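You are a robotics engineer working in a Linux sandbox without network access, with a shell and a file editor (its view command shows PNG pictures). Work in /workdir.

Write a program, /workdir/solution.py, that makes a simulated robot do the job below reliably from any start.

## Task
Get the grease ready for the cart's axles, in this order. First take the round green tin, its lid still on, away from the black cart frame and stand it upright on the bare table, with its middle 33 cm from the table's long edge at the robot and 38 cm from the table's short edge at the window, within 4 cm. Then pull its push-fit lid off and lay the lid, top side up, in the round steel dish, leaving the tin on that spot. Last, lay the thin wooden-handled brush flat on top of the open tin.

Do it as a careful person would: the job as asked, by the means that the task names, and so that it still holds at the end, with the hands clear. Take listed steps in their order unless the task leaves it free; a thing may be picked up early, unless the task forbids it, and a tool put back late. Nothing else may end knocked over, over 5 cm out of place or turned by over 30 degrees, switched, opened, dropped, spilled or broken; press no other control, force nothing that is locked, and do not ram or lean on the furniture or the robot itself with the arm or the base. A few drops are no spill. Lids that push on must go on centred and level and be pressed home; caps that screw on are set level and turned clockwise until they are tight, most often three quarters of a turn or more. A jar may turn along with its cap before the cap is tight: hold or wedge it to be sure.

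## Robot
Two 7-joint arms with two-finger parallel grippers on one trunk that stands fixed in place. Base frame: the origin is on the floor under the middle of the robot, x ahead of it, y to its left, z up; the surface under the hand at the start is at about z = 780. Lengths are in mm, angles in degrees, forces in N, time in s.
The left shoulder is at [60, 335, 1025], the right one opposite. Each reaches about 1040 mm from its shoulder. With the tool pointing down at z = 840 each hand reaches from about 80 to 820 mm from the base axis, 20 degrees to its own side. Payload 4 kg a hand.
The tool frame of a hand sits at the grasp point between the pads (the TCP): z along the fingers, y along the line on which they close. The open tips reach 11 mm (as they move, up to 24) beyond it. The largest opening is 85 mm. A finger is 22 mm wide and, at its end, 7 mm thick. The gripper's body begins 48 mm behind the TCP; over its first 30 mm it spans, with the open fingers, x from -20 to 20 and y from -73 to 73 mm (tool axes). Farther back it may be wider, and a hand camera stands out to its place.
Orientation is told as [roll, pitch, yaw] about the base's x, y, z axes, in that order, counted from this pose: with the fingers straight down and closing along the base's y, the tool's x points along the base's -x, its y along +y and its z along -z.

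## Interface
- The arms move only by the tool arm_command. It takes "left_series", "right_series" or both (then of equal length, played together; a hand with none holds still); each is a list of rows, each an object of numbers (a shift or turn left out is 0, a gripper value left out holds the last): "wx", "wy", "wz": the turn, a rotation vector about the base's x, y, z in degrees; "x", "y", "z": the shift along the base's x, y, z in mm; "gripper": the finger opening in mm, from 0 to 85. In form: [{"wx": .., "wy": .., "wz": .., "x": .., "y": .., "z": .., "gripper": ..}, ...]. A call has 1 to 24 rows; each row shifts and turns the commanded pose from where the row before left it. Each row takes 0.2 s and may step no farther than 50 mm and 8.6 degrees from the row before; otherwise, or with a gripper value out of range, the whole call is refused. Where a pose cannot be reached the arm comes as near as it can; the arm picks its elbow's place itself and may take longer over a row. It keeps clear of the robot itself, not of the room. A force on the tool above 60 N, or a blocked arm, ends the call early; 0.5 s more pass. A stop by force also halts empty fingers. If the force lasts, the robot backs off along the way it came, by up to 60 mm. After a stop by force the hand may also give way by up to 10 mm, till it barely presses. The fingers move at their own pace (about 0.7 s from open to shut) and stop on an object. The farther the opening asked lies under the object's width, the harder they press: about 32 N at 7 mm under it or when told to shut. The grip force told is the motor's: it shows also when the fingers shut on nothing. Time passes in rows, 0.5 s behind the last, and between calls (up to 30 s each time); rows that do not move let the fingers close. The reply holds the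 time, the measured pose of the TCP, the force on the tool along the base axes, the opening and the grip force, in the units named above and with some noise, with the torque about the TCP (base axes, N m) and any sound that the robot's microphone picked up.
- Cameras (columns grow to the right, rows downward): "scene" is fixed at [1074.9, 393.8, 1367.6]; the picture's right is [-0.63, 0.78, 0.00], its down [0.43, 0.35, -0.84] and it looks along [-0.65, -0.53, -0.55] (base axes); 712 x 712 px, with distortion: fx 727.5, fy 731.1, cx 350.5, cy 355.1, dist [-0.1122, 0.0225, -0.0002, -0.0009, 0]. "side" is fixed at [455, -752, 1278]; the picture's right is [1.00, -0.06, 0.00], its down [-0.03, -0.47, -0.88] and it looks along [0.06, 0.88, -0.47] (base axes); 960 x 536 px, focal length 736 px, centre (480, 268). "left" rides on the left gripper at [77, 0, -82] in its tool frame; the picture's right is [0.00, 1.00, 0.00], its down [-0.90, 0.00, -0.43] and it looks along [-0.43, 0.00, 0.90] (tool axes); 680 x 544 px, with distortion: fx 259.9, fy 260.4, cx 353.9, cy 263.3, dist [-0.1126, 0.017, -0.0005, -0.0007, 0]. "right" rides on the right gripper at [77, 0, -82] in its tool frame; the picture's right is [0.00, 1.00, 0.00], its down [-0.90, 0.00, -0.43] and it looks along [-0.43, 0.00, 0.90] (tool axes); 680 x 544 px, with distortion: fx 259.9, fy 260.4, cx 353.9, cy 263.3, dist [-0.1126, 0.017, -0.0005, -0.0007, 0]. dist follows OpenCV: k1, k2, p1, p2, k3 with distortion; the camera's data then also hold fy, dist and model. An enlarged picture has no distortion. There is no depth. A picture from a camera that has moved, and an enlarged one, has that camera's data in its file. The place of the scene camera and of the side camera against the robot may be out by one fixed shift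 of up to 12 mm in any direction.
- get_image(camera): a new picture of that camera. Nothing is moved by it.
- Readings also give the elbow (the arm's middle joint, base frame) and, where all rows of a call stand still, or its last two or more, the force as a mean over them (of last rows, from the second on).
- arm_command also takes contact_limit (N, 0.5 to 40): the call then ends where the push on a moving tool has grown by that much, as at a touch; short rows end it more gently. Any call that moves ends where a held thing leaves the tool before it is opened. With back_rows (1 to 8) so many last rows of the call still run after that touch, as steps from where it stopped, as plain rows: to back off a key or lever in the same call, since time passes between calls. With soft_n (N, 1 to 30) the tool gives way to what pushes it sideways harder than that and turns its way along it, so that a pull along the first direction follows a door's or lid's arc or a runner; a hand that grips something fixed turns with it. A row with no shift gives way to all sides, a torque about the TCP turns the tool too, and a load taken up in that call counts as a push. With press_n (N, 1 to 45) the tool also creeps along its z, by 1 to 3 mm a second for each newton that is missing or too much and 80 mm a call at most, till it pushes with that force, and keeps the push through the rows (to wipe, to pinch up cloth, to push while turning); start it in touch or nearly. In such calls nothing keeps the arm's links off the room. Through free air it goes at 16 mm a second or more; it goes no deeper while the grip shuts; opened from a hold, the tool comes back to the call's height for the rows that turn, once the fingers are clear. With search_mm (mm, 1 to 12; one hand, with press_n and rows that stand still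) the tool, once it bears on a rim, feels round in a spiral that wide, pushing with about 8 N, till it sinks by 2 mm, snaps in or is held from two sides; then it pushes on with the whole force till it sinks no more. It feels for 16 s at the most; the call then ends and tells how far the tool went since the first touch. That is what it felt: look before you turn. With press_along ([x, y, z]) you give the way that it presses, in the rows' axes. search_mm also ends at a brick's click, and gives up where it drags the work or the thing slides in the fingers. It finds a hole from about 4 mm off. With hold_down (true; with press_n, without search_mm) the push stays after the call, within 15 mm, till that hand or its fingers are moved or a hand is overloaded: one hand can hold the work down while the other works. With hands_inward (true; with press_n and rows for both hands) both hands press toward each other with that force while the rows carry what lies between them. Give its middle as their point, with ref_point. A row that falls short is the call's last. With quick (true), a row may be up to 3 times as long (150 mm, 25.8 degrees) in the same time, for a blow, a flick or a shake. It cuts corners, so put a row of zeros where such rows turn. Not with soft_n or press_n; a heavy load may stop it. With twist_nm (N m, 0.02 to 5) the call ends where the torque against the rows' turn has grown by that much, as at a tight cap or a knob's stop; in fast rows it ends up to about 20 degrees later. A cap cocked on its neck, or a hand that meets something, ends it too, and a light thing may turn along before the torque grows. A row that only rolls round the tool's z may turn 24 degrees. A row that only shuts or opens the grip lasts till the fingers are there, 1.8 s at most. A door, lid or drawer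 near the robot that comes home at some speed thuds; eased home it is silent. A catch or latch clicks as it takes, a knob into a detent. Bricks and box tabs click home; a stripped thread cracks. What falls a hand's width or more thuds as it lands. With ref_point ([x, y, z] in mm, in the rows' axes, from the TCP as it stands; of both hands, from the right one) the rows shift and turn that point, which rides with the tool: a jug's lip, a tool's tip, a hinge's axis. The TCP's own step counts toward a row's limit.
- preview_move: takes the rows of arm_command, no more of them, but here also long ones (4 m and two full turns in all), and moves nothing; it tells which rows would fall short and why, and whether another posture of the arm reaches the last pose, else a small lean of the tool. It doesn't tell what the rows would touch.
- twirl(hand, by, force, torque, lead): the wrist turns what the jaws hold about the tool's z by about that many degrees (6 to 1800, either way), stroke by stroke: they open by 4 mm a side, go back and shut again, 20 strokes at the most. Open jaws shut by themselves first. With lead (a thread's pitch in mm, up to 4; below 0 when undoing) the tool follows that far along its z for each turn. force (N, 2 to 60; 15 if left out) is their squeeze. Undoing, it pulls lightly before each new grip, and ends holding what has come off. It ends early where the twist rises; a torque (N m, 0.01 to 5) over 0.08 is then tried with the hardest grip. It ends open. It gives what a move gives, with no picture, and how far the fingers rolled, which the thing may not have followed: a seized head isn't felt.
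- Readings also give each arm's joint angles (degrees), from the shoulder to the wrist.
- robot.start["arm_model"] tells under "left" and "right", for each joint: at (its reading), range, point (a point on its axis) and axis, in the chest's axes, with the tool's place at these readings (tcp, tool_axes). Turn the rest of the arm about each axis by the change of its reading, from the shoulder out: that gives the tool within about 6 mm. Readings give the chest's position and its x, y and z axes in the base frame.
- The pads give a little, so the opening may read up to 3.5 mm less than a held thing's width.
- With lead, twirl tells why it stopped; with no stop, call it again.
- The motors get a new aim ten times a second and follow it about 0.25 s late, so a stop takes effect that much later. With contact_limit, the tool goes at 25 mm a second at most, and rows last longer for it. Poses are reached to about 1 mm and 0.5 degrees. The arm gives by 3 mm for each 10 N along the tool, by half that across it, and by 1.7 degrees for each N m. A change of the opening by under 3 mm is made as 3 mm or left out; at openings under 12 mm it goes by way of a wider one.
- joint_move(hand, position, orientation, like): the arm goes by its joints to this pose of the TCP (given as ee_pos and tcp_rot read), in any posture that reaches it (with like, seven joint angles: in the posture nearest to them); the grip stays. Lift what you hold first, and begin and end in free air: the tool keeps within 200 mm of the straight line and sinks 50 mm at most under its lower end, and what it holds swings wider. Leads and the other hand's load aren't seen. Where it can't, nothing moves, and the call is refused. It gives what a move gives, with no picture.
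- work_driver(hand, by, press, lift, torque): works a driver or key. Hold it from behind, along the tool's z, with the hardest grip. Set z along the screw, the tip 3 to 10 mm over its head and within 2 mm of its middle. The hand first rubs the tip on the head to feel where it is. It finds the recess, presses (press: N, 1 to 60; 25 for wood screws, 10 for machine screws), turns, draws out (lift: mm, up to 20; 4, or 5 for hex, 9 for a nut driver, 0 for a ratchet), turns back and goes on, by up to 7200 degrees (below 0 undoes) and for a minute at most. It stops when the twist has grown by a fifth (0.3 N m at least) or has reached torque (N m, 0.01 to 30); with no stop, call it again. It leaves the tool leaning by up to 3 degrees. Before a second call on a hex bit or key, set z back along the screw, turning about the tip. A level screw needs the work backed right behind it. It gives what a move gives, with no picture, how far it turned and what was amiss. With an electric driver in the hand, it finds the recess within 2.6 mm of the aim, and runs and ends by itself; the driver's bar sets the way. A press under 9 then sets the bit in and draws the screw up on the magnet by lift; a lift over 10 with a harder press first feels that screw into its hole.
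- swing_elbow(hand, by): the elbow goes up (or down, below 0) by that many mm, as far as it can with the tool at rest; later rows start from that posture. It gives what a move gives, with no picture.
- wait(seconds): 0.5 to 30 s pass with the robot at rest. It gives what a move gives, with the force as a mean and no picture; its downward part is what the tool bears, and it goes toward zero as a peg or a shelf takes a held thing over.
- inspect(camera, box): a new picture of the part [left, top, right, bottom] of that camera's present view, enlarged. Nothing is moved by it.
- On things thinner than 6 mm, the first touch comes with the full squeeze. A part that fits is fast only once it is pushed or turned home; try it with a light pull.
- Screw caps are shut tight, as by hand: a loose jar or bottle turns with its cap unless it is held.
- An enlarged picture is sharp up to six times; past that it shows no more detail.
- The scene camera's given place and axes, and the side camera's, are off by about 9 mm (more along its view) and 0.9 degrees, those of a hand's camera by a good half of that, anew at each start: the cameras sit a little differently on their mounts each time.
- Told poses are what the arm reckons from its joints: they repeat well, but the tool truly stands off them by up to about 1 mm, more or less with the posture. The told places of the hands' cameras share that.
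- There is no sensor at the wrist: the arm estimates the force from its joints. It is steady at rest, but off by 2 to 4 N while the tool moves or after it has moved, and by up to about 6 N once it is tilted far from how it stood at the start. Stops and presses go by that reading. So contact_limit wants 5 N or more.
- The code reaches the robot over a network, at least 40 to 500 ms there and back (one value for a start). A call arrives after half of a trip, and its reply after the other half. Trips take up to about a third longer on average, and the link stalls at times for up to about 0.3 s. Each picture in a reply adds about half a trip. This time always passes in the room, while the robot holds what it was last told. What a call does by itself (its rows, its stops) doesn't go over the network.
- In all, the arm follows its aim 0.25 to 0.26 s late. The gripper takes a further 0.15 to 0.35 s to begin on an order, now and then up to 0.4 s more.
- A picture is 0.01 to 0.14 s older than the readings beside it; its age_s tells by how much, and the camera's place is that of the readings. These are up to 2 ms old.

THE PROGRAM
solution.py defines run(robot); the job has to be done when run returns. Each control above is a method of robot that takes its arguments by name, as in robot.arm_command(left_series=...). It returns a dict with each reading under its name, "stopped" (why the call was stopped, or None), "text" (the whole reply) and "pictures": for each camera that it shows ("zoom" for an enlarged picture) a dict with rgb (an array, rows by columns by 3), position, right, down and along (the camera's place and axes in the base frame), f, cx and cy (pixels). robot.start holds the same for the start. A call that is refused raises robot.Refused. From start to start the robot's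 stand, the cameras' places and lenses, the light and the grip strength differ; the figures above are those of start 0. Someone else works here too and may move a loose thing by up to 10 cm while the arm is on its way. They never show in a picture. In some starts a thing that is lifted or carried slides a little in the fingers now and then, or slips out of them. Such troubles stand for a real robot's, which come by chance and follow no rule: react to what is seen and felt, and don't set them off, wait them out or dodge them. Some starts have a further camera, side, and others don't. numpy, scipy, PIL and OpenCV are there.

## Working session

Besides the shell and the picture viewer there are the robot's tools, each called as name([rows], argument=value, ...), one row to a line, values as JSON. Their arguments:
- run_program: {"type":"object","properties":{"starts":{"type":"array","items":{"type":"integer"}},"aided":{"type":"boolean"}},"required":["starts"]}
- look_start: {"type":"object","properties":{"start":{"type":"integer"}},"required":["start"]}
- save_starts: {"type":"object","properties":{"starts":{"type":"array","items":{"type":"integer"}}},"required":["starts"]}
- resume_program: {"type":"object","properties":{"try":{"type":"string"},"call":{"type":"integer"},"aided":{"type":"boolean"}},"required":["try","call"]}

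Start 0 reads:
time: 0.0
left_ee_pos: [434.7, 150.2, 1060.6]
left_tcp_rot: [0.0, 0.0, 0.0]
left_ft_force: [0.0, 0.0, 0.0]
left_moment: [0.0, 0.0, 0.0]
left_width: 85.1
left_gripper_force: 0.2
left_joint angles: [-4.0, 19.4, -41.6, 85.4, 12.9, 80.1, 141.8]
left_elbow: [195.1, 347.1, 1423.0]
right_ee_pos: [406.0, -215.6, 1117.6]
right_tcp_rot: [0.0, 0.0, 0.1]
right_ft_force: [0.0, 0.0, 0.0]
right_moment: [0.0, 0.0, 0.0]
right_width: 85.1
right_gripper_force: 0.1
right_joint angles: [-35.5, 19.7, -75.2, 84.4, 19.0, 90.3, 141.4]
right_elbow: [165.0, -417.0, 1423.2]
chest position: [-0.2, 0.0, 1024.7]
chest axes: [[1.0, 0.0004, 0.0], [-0.0004, 1.0, 0.0], [0.0, 0.0, 1.0]]
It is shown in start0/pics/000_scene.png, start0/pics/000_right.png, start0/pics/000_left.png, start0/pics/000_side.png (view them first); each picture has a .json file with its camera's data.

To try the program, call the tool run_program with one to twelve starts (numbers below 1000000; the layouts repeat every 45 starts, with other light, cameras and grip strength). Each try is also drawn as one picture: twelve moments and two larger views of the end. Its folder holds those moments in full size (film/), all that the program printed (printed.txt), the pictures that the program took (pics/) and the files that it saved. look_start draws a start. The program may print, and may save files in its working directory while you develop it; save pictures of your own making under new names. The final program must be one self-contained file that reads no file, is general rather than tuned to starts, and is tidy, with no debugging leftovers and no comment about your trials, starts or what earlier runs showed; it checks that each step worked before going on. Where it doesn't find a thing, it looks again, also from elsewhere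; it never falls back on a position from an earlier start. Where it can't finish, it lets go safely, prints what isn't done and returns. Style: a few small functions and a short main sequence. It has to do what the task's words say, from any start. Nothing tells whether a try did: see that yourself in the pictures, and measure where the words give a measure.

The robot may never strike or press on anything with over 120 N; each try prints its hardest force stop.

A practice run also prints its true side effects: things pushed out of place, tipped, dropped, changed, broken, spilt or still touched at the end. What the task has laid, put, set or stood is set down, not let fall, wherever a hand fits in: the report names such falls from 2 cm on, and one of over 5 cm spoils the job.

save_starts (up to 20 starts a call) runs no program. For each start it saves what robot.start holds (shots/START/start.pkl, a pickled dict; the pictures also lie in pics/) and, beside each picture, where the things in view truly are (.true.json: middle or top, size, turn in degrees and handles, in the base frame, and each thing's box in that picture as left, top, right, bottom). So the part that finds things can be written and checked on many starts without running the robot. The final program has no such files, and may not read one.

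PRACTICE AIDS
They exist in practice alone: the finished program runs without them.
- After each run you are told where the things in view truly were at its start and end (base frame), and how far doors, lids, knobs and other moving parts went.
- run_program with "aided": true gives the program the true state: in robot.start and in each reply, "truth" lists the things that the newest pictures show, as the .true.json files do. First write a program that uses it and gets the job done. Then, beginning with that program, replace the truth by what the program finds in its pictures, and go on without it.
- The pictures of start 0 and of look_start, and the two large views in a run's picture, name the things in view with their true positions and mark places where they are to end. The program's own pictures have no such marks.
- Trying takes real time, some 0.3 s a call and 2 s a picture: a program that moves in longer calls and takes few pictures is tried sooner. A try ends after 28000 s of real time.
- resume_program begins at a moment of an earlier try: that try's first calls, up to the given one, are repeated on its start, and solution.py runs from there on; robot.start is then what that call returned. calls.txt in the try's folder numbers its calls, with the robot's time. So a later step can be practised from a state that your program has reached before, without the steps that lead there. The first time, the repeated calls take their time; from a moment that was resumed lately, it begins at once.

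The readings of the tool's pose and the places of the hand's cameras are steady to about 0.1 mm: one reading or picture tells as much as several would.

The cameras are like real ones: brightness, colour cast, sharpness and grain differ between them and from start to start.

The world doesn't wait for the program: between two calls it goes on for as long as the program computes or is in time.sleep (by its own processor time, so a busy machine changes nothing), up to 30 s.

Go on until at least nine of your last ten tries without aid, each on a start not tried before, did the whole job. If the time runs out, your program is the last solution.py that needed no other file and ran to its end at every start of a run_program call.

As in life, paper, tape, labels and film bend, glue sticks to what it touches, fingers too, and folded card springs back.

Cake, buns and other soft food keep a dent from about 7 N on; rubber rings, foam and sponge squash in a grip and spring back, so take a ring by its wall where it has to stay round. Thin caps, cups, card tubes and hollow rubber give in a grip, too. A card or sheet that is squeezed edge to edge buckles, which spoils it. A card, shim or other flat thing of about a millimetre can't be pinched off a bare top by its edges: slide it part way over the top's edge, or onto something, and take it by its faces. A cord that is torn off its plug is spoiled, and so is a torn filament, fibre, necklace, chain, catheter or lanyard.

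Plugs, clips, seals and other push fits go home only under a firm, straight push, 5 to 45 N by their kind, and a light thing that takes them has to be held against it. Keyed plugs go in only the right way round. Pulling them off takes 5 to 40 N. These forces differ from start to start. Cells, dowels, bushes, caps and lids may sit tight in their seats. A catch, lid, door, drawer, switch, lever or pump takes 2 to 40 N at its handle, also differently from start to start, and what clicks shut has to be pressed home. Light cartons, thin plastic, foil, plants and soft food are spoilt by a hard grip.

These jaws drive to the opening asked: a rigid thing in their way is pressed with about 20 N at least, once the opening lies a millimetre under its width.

```bash
cd /workdir; ls -laR . | head -50; cat start0/pics/*.json; nproc; free -g; python3 -c "import cv2, scipy, numpy; print(cv2.__version__, scipy.__version__, numpy.__version__)"; pip list 2>/dev/null
```

```text
.:
total 16
drwxr-xr-x  4 agent agent 4096 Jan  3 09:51 .
drwxr-xr-x 22 root  root  4096 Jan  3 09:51 ..
drwxr-xr-x  2 agent agent 4096 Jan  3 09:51 pics
drwxr-xr-x  3 agent agent 4096 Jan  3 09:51 start0

./pics:
total 8
drwxr-xr-x 2 agent agent 4096 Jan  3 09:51 .
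drwxr-xr-x 4 agent agent 4096 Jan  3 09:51 ..

./start0:
total 12
drwxr-xr-x 3 agent agent 4096 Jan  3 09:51 .
drwxr-xr-x 4 agent agent 4096 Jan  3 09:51 ..
drwxr-xr-x 2 agent agent 4096 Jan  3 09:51 pics

./start0/pics:
total 2320
drwxr-xr-x 2 agent agent   4096 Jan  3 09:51 .
drwxr-xr-x 3 agent agent   4096 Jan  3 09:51 ..
-rw-r--r-- 1 agent agent    274 Jan  1  1970 000_left.json
-rw-r--r-- 1 agent agent 461007 Jan  1  1970 000_left.png
-rw-r--r-- 1 agent agent    274 Jan  1  1970 000_right.json
-rw-r--r-- 1 agent agent 419450 Jan  1  1970 000_right.png
-rw-r--r-- 1 agent agent    277 Jan  1  1970 000_scene.json
-rw-r--r-- 1 agent agent 670861 Jan  1  1970 000_scene.png
-rw-r--r-- 1 agent agent    196 Jan  1  1970 000_side.json
-rw-r--r-- 1 agent agent 794201 Jan  1  1970 000_side.png
{"position": [359.2, 150.1, 1143.0], "right": [-0.0014, 1.0, -0.0009], "down": [0.9032, 0.0016, 0.4293], "along": [0.4293, -0.0002, -0.9032], "f": 259.9, "cx": 353.9, "cy": 263.3, "fy": 260.4, "dist": [-0.1126, 0.017, -0.0005, -0.0007, 0], "model": "radial", "age_s": 0.043}{"position": [329.3, -215.9, 1199.1], "right": [-0.0019, 1.0, -0.0012], "down": [0.9031, 0.0022, 0.4294], "along": [0.4294, -0.0003, -0.9031], "f": 259.9, "cx": 353.9, "cy": 263.3, "fy": 260.4, "dist": [-0.1126, 0.017, -0.0005, -0.0007, 0], "model": "radial", "age_s": 0.04}{"position": [1074.9, 393.8, 1367.6], "right": [-0.6304, 0.7763, 0.0], "down": [0.4265, 0.3464, -0.8355], "along": [-0.6486, -0.5267, -0.5494], "f": 727.5, "cx": 350.5, "cy": 355.1, "fy": 731.1, "dist": [-0.1122, 0.0225, -0.0002, -0.0009, 0], "model": "radial", "age_s": 0.064}{"position": [455.0, -752.0, 1278.0], "right": [0.9979, -0.0643, 0.0], "down": [-0.0302, -0.4683, -0.883], "along": [0.0568, 0.8812, -0.4693], "f": 736.3, "cx": 480.0, "cy": 268.0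, "age_s": 0.032}2
               total        used        free      shared  buff/cache   available
Mem:               3           0           3           0           0           3
Swap:              0           0           0
4.12.0 1.16.1 2.3.5
```

View /workdir/start0/pics/000_scene.png

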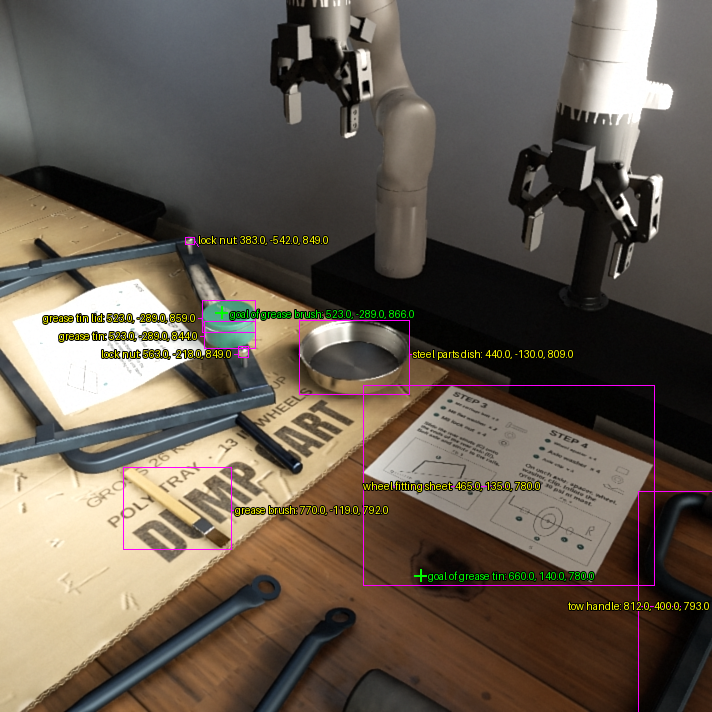

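View /workdir/start0/pics/000_right.png

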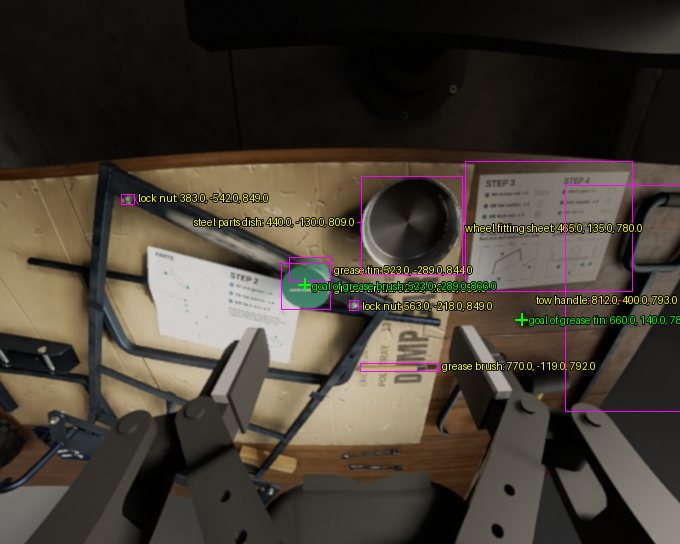

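View /workdir/start0/pics/000_left.png

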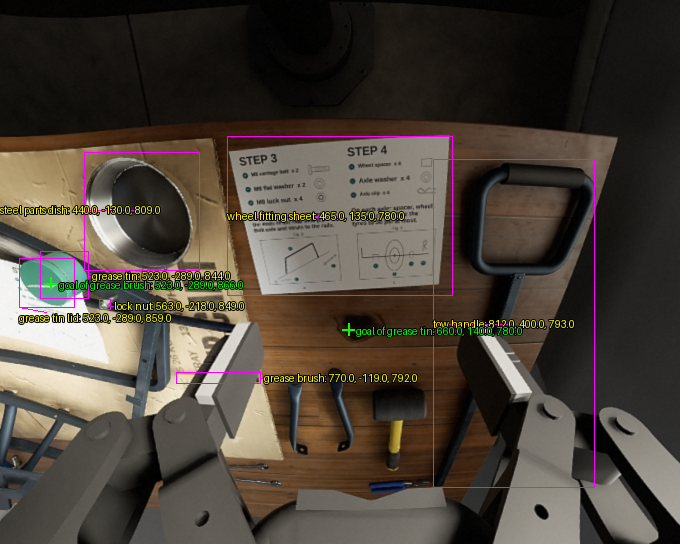

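View /workdir/start0/pics/000_side.png

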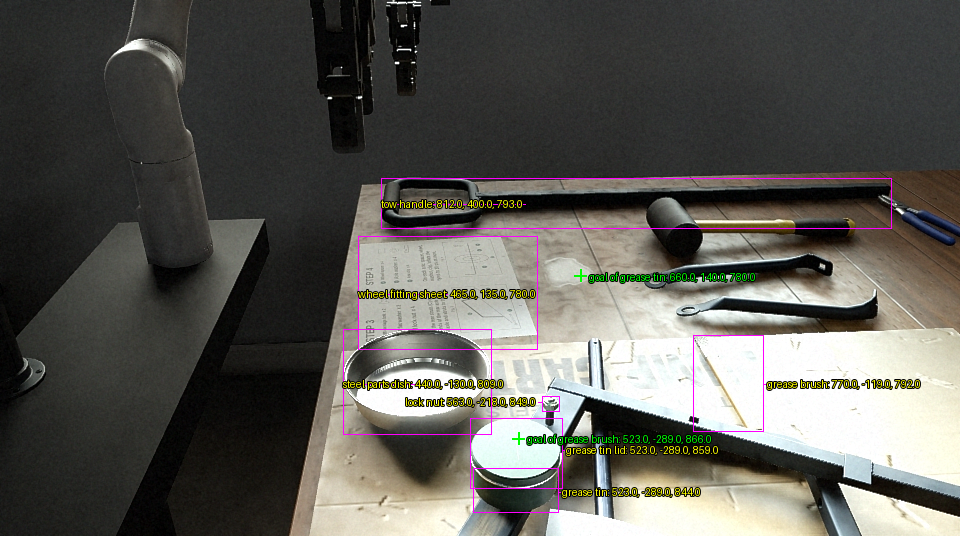

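save_starts(starts=[0,1,2,3,4,5,6,7,8,9,10,11,12,13,14,15,16,17,18,19])

```text
shots/0: start.pkl, pics/000_scene.true.json, pics/000_right.true.json, pics/000_left.true.json, pics/000_side.true.json
shots/1: start.pkl, pics/000_scene.true.json, pics/000_right.true.json, pics/000_left.true.json, pics/000_side.true.json
shots/2: start.pkl, pics/000_scene.true.json, pics/000_right.true.json, pics/000_left.true.json, pics/000_side.true.json
shots/3: start.pkl, pics/000_scene.true.json, pics/000_right.true.json, pics/000_left.true.json, pics/000_side.true.json
shots/4: start.pkl, pics/000_scene.true.json, pics/000_right.true.json, pics/000_left.true.json, pics/000_side.true.json
shots/5: start.pkl, pics/000_scene.true.json, pics/000_right.true.json, pics/000_left.true.json, pics/000_side.true.json
shots/6: start.pkl, pics/000_scene.true.json, pics/000_right.true.json, pics/000_left.true.json, pics/000_side.true.json
shots/7: start.pkl, pics/000_scene.true.json, pics/000_right.true.json, pics/000_left.true.json, pics/000_side.true.json
shots/8: start.pkl, pics/000_scene.true.json, pics/000_right.true.json, pics/000_left.true.json, pics/000_side.true.json
shots/9: start.pkl, pics/000_scene.true.json, pics/000_right.true.json, pics/000_left.true.json, pics/000_side.true.json
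shots/10: start.pkl, pics/000_scene.true.json, pics/000_right.true.json, pics/000_left.true.json, pics/000_side.true.json
shots/11: start.pkl, pics/000_scene.true.json, pics/000_right.true.json, pics/000_left.true.json, pics/000_side.true.json
shots/12: start.pkl, pics/000_scene.true.json, pics/000_right.true.json, pics/000_left.true.json, pics/000_side.true.json
shots/13: start.pkl, pics/000_scene.true.json, pics/000_right.true.json, pics/000_left.true.json, pics/000_side.true.json
shots/14: start.pkl, pics/000_scene.true.json, pics/000_right.true.json, pics/000_left.true.json, pics/000_side.true.json
shots/15: start.pkl, pics/000_scene.true.json, pics/000_right.true.json, pics/000_left.true.json, pics/000_side.true.json
shots/16: start.pkl, pics/000_scene.true.json, pics/000_right.true.json, pics/000_left.true.json, pics/000_side.true.json
shots/17: start.pkl, pics/000_scene.true.json, pics/000_right.true.json, pics/000_left.true.json, pics/000_side.true.json
shots/18: start.pkl, pics/000_scene.true.json, pics/000_right.true.json, pics/000_left.true.json, pics/000_side.true.json
shots/19: start.pkl, pics/000_scene.true.json, pics/000_right.true.json, pics/000_left.true.json, pics/000_side.true.json
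```

```bash
cd /workdir; ls shots/0 shots/0/pics; cat shots/0/pics/000_scene.true.json; echo; cat shots/0/pics/000_left.true.json; python3 -c "
import pickle
s=pickle.load(open('shots/0/start.pkl','rb'))
for k,v in s.items():
    if k=='pictures':
        for c,p in v.items(): print(c,{a:(b if a!='rgb' else b.shape) for a,b in p.items()})
    else: print(k,':',v)
"
```

```text
shots/0:
pics
start.pkl

shots/0/pics:
000_left.json
000_left.png
000_left.true.json
000_right.json
000_right.png
000_right.true.json
000_scene.json
000_scene.png
000_scene.true.json
000_side.json
000_side.png
000_side.true.json
{"time_s": 0.0, "things": [{"name": "grease tin", "centre": [523.0, -289.0, 844.0], "size": [71.0, 71.0, 36.0], "yaw": 90.0, "tilt": 0, "foot_top_z": [826.0, 862.0], "box": [204, 321, 255, 348]}, {"name": "assembly table right end", "top": [660.0, 140.0, 780.0], "size": [280.0, 120.0], "yaw": 90.0}, {"name": "grease brush", "centre": [770.0, -119.0, 792.0], "size": [171.0, 15.0, 7.0], "yaw": 90.0, "tilt": 0, "foot_top_z": [788.0, 795.0], "box": [123, 467, 231, 549]}, {"name": "wheel fitting sheet", "centre": [465.0, 135.0, 780.0], "corners": [[347.0, 269.0, 780.0], [367.0, -14.0, 780.0], [583.0, 1.0, 780.0], [563.0, 284.0, 780.0]], "top_z": 780.0, "own_corners": [[583.0, 1.0, 780.0], [563.0, 284.0, 780.0], [347.0, 269.0, 780.0], [367.0, -14.0, 780.0]], "lies_open": 1.0, "box": [363, 385, 654, 585]}, {"name": "grease tin lid", "centre": [523.0, -289.0, 859.0], "size": [76.0, 76.0, 9.0], "yaw": 90.0, "tilt": 0, "foot_top_z": [854.0, 863.0], "box": [202, 300, 255, 332]}, {"name": "lock nut", "centre": [563.0, -218.0, 849.0], "size": [14.0, 14.0, 8.0], "yaw": 90.0, "tilt": 0, "foot_top_z": [845.0, 853.0], "box": [238, 346, 248, 357]}, {"name": "steel parts dish", "centre": [440.0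, -130.0, 809.0], "size": [150.0, 146.0, 42.0], "yaw": 90.0, "tilt": 0, "foot_top_z": [788.0, 830.0], "box": [299, 320, 409, 394]}, {"name": "lock nut", "centre": [383.0, -542.0, 849.0], "size": [15.0, 13.0, 8.0], "yaw": 90.0, "tilt": 0, "foot_top_z": [845.0, 853.0], "box": [185, 237, 194, 244]}, {"name": "tow handle", "centre": [812.0, 400.0, 793.0], "size": [198.0, 875.0, 28.0], "yaw": 90.0, "tilt": 0, "foot_top_z": [777.0, 808.0], "box": [638, 491, 723, 725]}]}
{"time_s": 0.0, "things": [{"name": "grease tin", "centre": [523.0, -289.0, 844.0], "size": [71.0, 71.0, 36.0], "yaw": 90.0, "tilt": 0, "foot_top_z": [826.0, 862.0], "box": [40, 251, 88, 298]}, {"name": "assembly table right end", "top": [660.0, 140.0, 780.0], "size": [280.0, 120.0], "yaw": 90.0}, {"name": "grease brush", "centre": [770.0, -119.0, 792.0], "size": [171.0, 15.0, 7.0], "yaw": 90.0, "tilt": 0, "foot_top_z": [788.0, 795.0], "box": [176, 372, 260, 383]}, {"name": "wheel fitting sheet", "centre": [465.0, 135.0, 780.0], "corners": [[347.0, 269.0, 780.0], [367.0, -14.0, 780.0], [583.0, 1.0, 780.0], [563.0, 284.0, 780.0]], "top_z": 780.0, "own_corners": [[583.0, 1.0, 780.0], [563.0, 284.0, 780.0], [347.0, 269.0, 780.0], [367.0, -14.0, 780.0]], "lies_open": 1.0, "box": [227, 136, 452, 295]}, {"name": "grease tin lid", "centre": [523.0, -289.0, 859.0], "size": [76.0, 76.0, 9.0], "yaw": 90.0, "tilt": 0, "foot_top_z": [854.0, 863.0], "box": [19, 258, 74, 307]}, {"name": "lock nut", "centre": [563.0, -218.0, 849.0], "size": [14.0, 14.0, 8.0], "yaw": 90.0, "tilt": 0, "foot_top_z": [845.0, 853.0], "box": [99, 299, 110, 309]}, {"name": "steel parts dish", "centre": [440.0, -130.0, 809.0], "size": [150.0, 146.0, 42.0], "yaw": 90.0, "tilt": 0, "foot_top_z": [788.0, 830.0], "box": [84, 152, 199, 270]}, {"name": "lock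 nut", "centre": [383.0, -542.0, 849.0], "size": [15.0, 13.0, 8.0], "yaw": 90.0, "tilt": 0, "foot_top_z": [845.0, 853.0]}, {"name": "tow handle", "centre": [812.0, 400.0, 793.0], "size": [198.0, 875.0, 28.0], "yaw": 90.0, "tilt": 0, "foot_top_z": [777.0, 808.0], "box": [433, 159, 594, 487]}]}stopped : None
text : time: 0.0
left_ee_pos: [434.7, 150.2, 1060.6]
left_tcp_rot: [0.0, 0.0, 0.0]
left_ft_force: [0.0, 0.0, 0.0]
left_moment: [0.0, 0.0, 0.0]
left_width: 85.1
left_gripper_force: 0.2
left_joint angles: [-4.0, 19.4, -41.6, 85.4, 12.9, 80.1, 141.8]
left_elbow: [195.1, 347.1, 1423.0]
right_ee_pos: [406.0, -215.6, 1117.6]
right_tcp_rot: [0.0, 0.0, 0.1]
right_ft_force: [0.0, 0.0, 0.0]
right_moment: [0.0, 0.0, 0.0]
right_width: 85.1
right_gripper_force: 0.1
right_joint angles: [-35.5, 19.7, -75.2, 84.4, 19.0, 90.3, 141.4]
right_elbow: [165.0, -417.0, 1423.2]
chest position: [-0.2, 0.0, 1024.7]
chest axes: [[1.0, 0.0004, 0.0], [-0.0004, 1.0, 0.0], [0.0, 0.0, 1.0]]
time : 0.0
left_ee_pos : [434.7, 150.2, 1060.6]
left_tcp_rot : [0.0, 0.0, 0.0]
left_ft_force : [0.0, 0.0, 0.0]
left_moment : [0.0, 0.0, 0.0]
left_width : 85.1
left_gripper_force : 0.2
left_joint angles : [-4.0, 19.4, -41.6, 85.4, 12.9, 80.1, 141.8]
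left_elbow : [195.1, 347.1, 1423.0]
right_ee_pos : [406.0, -215.6, 1117.6]
right_tcp_rot : [0.0, 0.0, 0.1]
right_ft_force : [0.0, 0.0, 0.0]
right_moment : [0.0, 0.0, 0.0]
right_width : 85.1
right_gripper_force : 0.1
right_joint angles : [-35.5, 19.7, -75.2, 84.4, 19.0, 90.3, 141.4]
right_elbow : [165.0, -417.0, 1423.2]
chest position : [-0.2, 0.0, 1024.7]
chest axes : [[1.0, 0.0004, 0.0], [-0.0004, 1.0, 0.0], [0.0, 0.0, 1.0]]
scene {'position': array([1074.9,  393.8, 1367.6]), 'right': array([-0.6304,  0.7763,  0.    ]), 'down': array([ 0.4265,  0.3464, -0.8355]), 'along': array([-0.6486, -0.5267, -0.5494]), 'f': 727.5, 'cx': 350.5, 'cy': 355.1, 'fy': 731.1, 'dist': array([-0.1122,  0.0225, -0.0002, -0.0009,  0.    ]), 'model': 'radial', 'age_s': 0.064, 'rgb': (712, 712, 3)}
right {'position': array([ 329.3, -215.9, 1199.1]), 'right': array([-0.0019,  1.    , -0.0012]), 'down': array([0.9031, 0.0022, 0.4294]), 'along': array([ 4.294e-01, -3.000e-04, -9.031e-01]), 'f': 259.9, 'cx': 353.9, 'cy': 263.3, 'fy': 260.4, 'dist': array([-0.1126,  0.017 , -0.0005, -0.0007,  0.    ]), 'model': 'radial', 'age_s': 0.04, 'rgb': (544, 680, 3)}
left {'position': array([ 359.2,  150.1, 1143. ]), 'right': array([-1.4e-03,  1.0e+00, -9.0e-04]), 'down': array([0.9032, 0.0016, 0.4293]), 'along': array([ 4.293e-01, -2.000e-04, -9.032e-01]), 'f': 259.9, 'cx': 353.9, 'cy': 263.3, 'fy': 260.4, 'dist': array([-0.1126,  0.017 , -0.0005, -0.0007,  0.    ]), 'model': 'radial', 'age_s': 0.043, 'rgb': (544, 680, 3)}
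side {'position': array([ 455., -752., 1278.]), 'right': array([ 0.9979, -0.0643,  0.    ]), 'down': array([-0.0302, -0.4683, -0.883 ]), 'along': array([ 0.0568,  0.8812, -0.4693]), 'f': 736.3, 'cx': 480.0, 'cy': 268.0, 'age_s': 0.032, 'rgb': (536, 960, 3)}
arm_model : {'left': {'at': [-4.03, 19.41, -41.58, 85.44, 12.94, 80.05, 141.82], 'range': [[-175.0, 175.0], [-126.0, 126.0], [-175.0, 175.0], [2.0, 145.0], [-175.0, 175.0], [-117.0, 117.0], [-175.0, 175.0]], 'point': [[60.0, 330.0, -128.4], [59.6, 335.4, 0.0], [128.9, 346.6, 198.4], [195.0, 346.5, 398.3], [352.8, 214.6, 363.6], [434.7, 150.0, 345.3], [434.6, 149.8, 177.9]], 'axis': [[0.0, 0.0, -1.0], [-0.0702, 0.9975, 0.0], [0.3315, 0.0233, 0.9432], [0.5719, 0.7902, -0.2205], [0.7744, -0.6087, -0.1728], [0.618, 0.7862, 0.0], [0.0, 0.0, -1.0]], 'slides': [False, False, False, False, False, False, False], 'tcp': [434.6, 149.8, 35.8], 'tool_axes': [[-1.0, -0.0003, 0.0], [-0.0003, 1.0, 0.0], [0.0, 0.0, -1.0]]}, 'right': {'at': [-35.51, 19.67, -75.21, 84.43, 19.03, 90.35, 141.36], 'range': [[-175.0, 175.0], [-126.0, 126.0], [-175.0, 175.0], [2.0, 145.0], [-175.0, 175.0], [-117.0, 117.0], [-175.0, 175.0]], 'point': [[60.0, -330.0, -128.4], [56.9, -334.4, 0.0], [110.8, -380.7, 198.1], [164.7, -417.1, 398.3], [323.6, -282.1, 401.6], [406.1, -215.7, 402.2], [406.0, -215.7, 234.7]], 'axis': [[0.0, 0.0, 1.0], [0.5809, 0.814, 0.0], [-0.274, 0.1955, -0.9416], [-0.5928, 0.7367, 0.3255], [-0.7803, -0.6253, -0.0058], [-0.6253, 0.7804, -0.0006], [-0.0001, 0.0006, 1.0]], 'slides': [False, False, False, False, False, False, False], 'tcp': [406.0, -215.8, 92.7], 'tool_axes': [[-1.0, -0.0012, -0.0001], [-0.0012, 1.0, -0.0006], [0.0001, -0.0006, -1.0]]}}
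```

save_starts(starts=[20,21,22,23,24,25,26,27,28,29,30,31,32,33,34])

```text
shots/20: start.pkl, pics/000_scene.true.json, pics/000_right.true.json, pics/000_left.true.json, pics/000_side.true.json
shots/21: start.pkl, pics/000_scene.true.json, pics/000_right.true.json, pics/000_left.true.json, pics/000_side.true.json
shots/22: start.pkl, pics/000_scene.true.json, pics/000_right.true.json, pics/000_left.true.json, pics/000_side.true.json
shots/23: start.pkl, pics/000_scene.true.json, pics/000_right.true.json, pics/000_left.true.json, pics/000_side.true.json
shots/24: start.pkl, pics/000_scene.true.json, pics/000_right.true.json, pics/000_left.true.json, pics/000_side.true.json
shots/25: start.pkl, pics/000_scene.true.json, pics/000_right.true.json, pics/000_left.true.json, pics/000_side.true.json
shots/26: start.pkl, pics/000_scene.true.json, pics/000_right.true.json, pics/000_left.true.json, pics/000_side.true.json
shots/27: start.pkl, pics/000_scene.true.json, pics/000_right.true.json, pics/000_left.true.json, pics/000_side.true.json
shots/28: start.pkl, pics/000_scene.true.json, pics/000_right.true.json, pics/000_left.true.json, pics/000_side.true.json
shots/29: start.pkl, pics/000_scene.true.json, pics/000_right.true.json, pics/000_left.true.json, pics/000_side.true.json
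shots/30: start.pkl, pics/000_scene.true.json, pics/000_right.true.json, pics/000_left.true.json, pics/000_side.true.json
shots/31: start.pkl, pics/000_scene.true.json, pics/000_right.true.json, pics/000_left.true.json, pics/000_side.true.json
shots/32: start.pkl, pics/000_scene.true.json, pics/000_right.true.json, pics/000_left.true.json, pics/000_side.true.json
shots/33: start.pkl, pics/000_scene.true.json, pics/000_right.true.json, pics/000_left.true.json, pics/000_side.true.json
shots/34: start.pkl, pics/000_scene.true.json, pics/000_right.true.json, pics/000_left.true.json, pics/000_side.true.json
```

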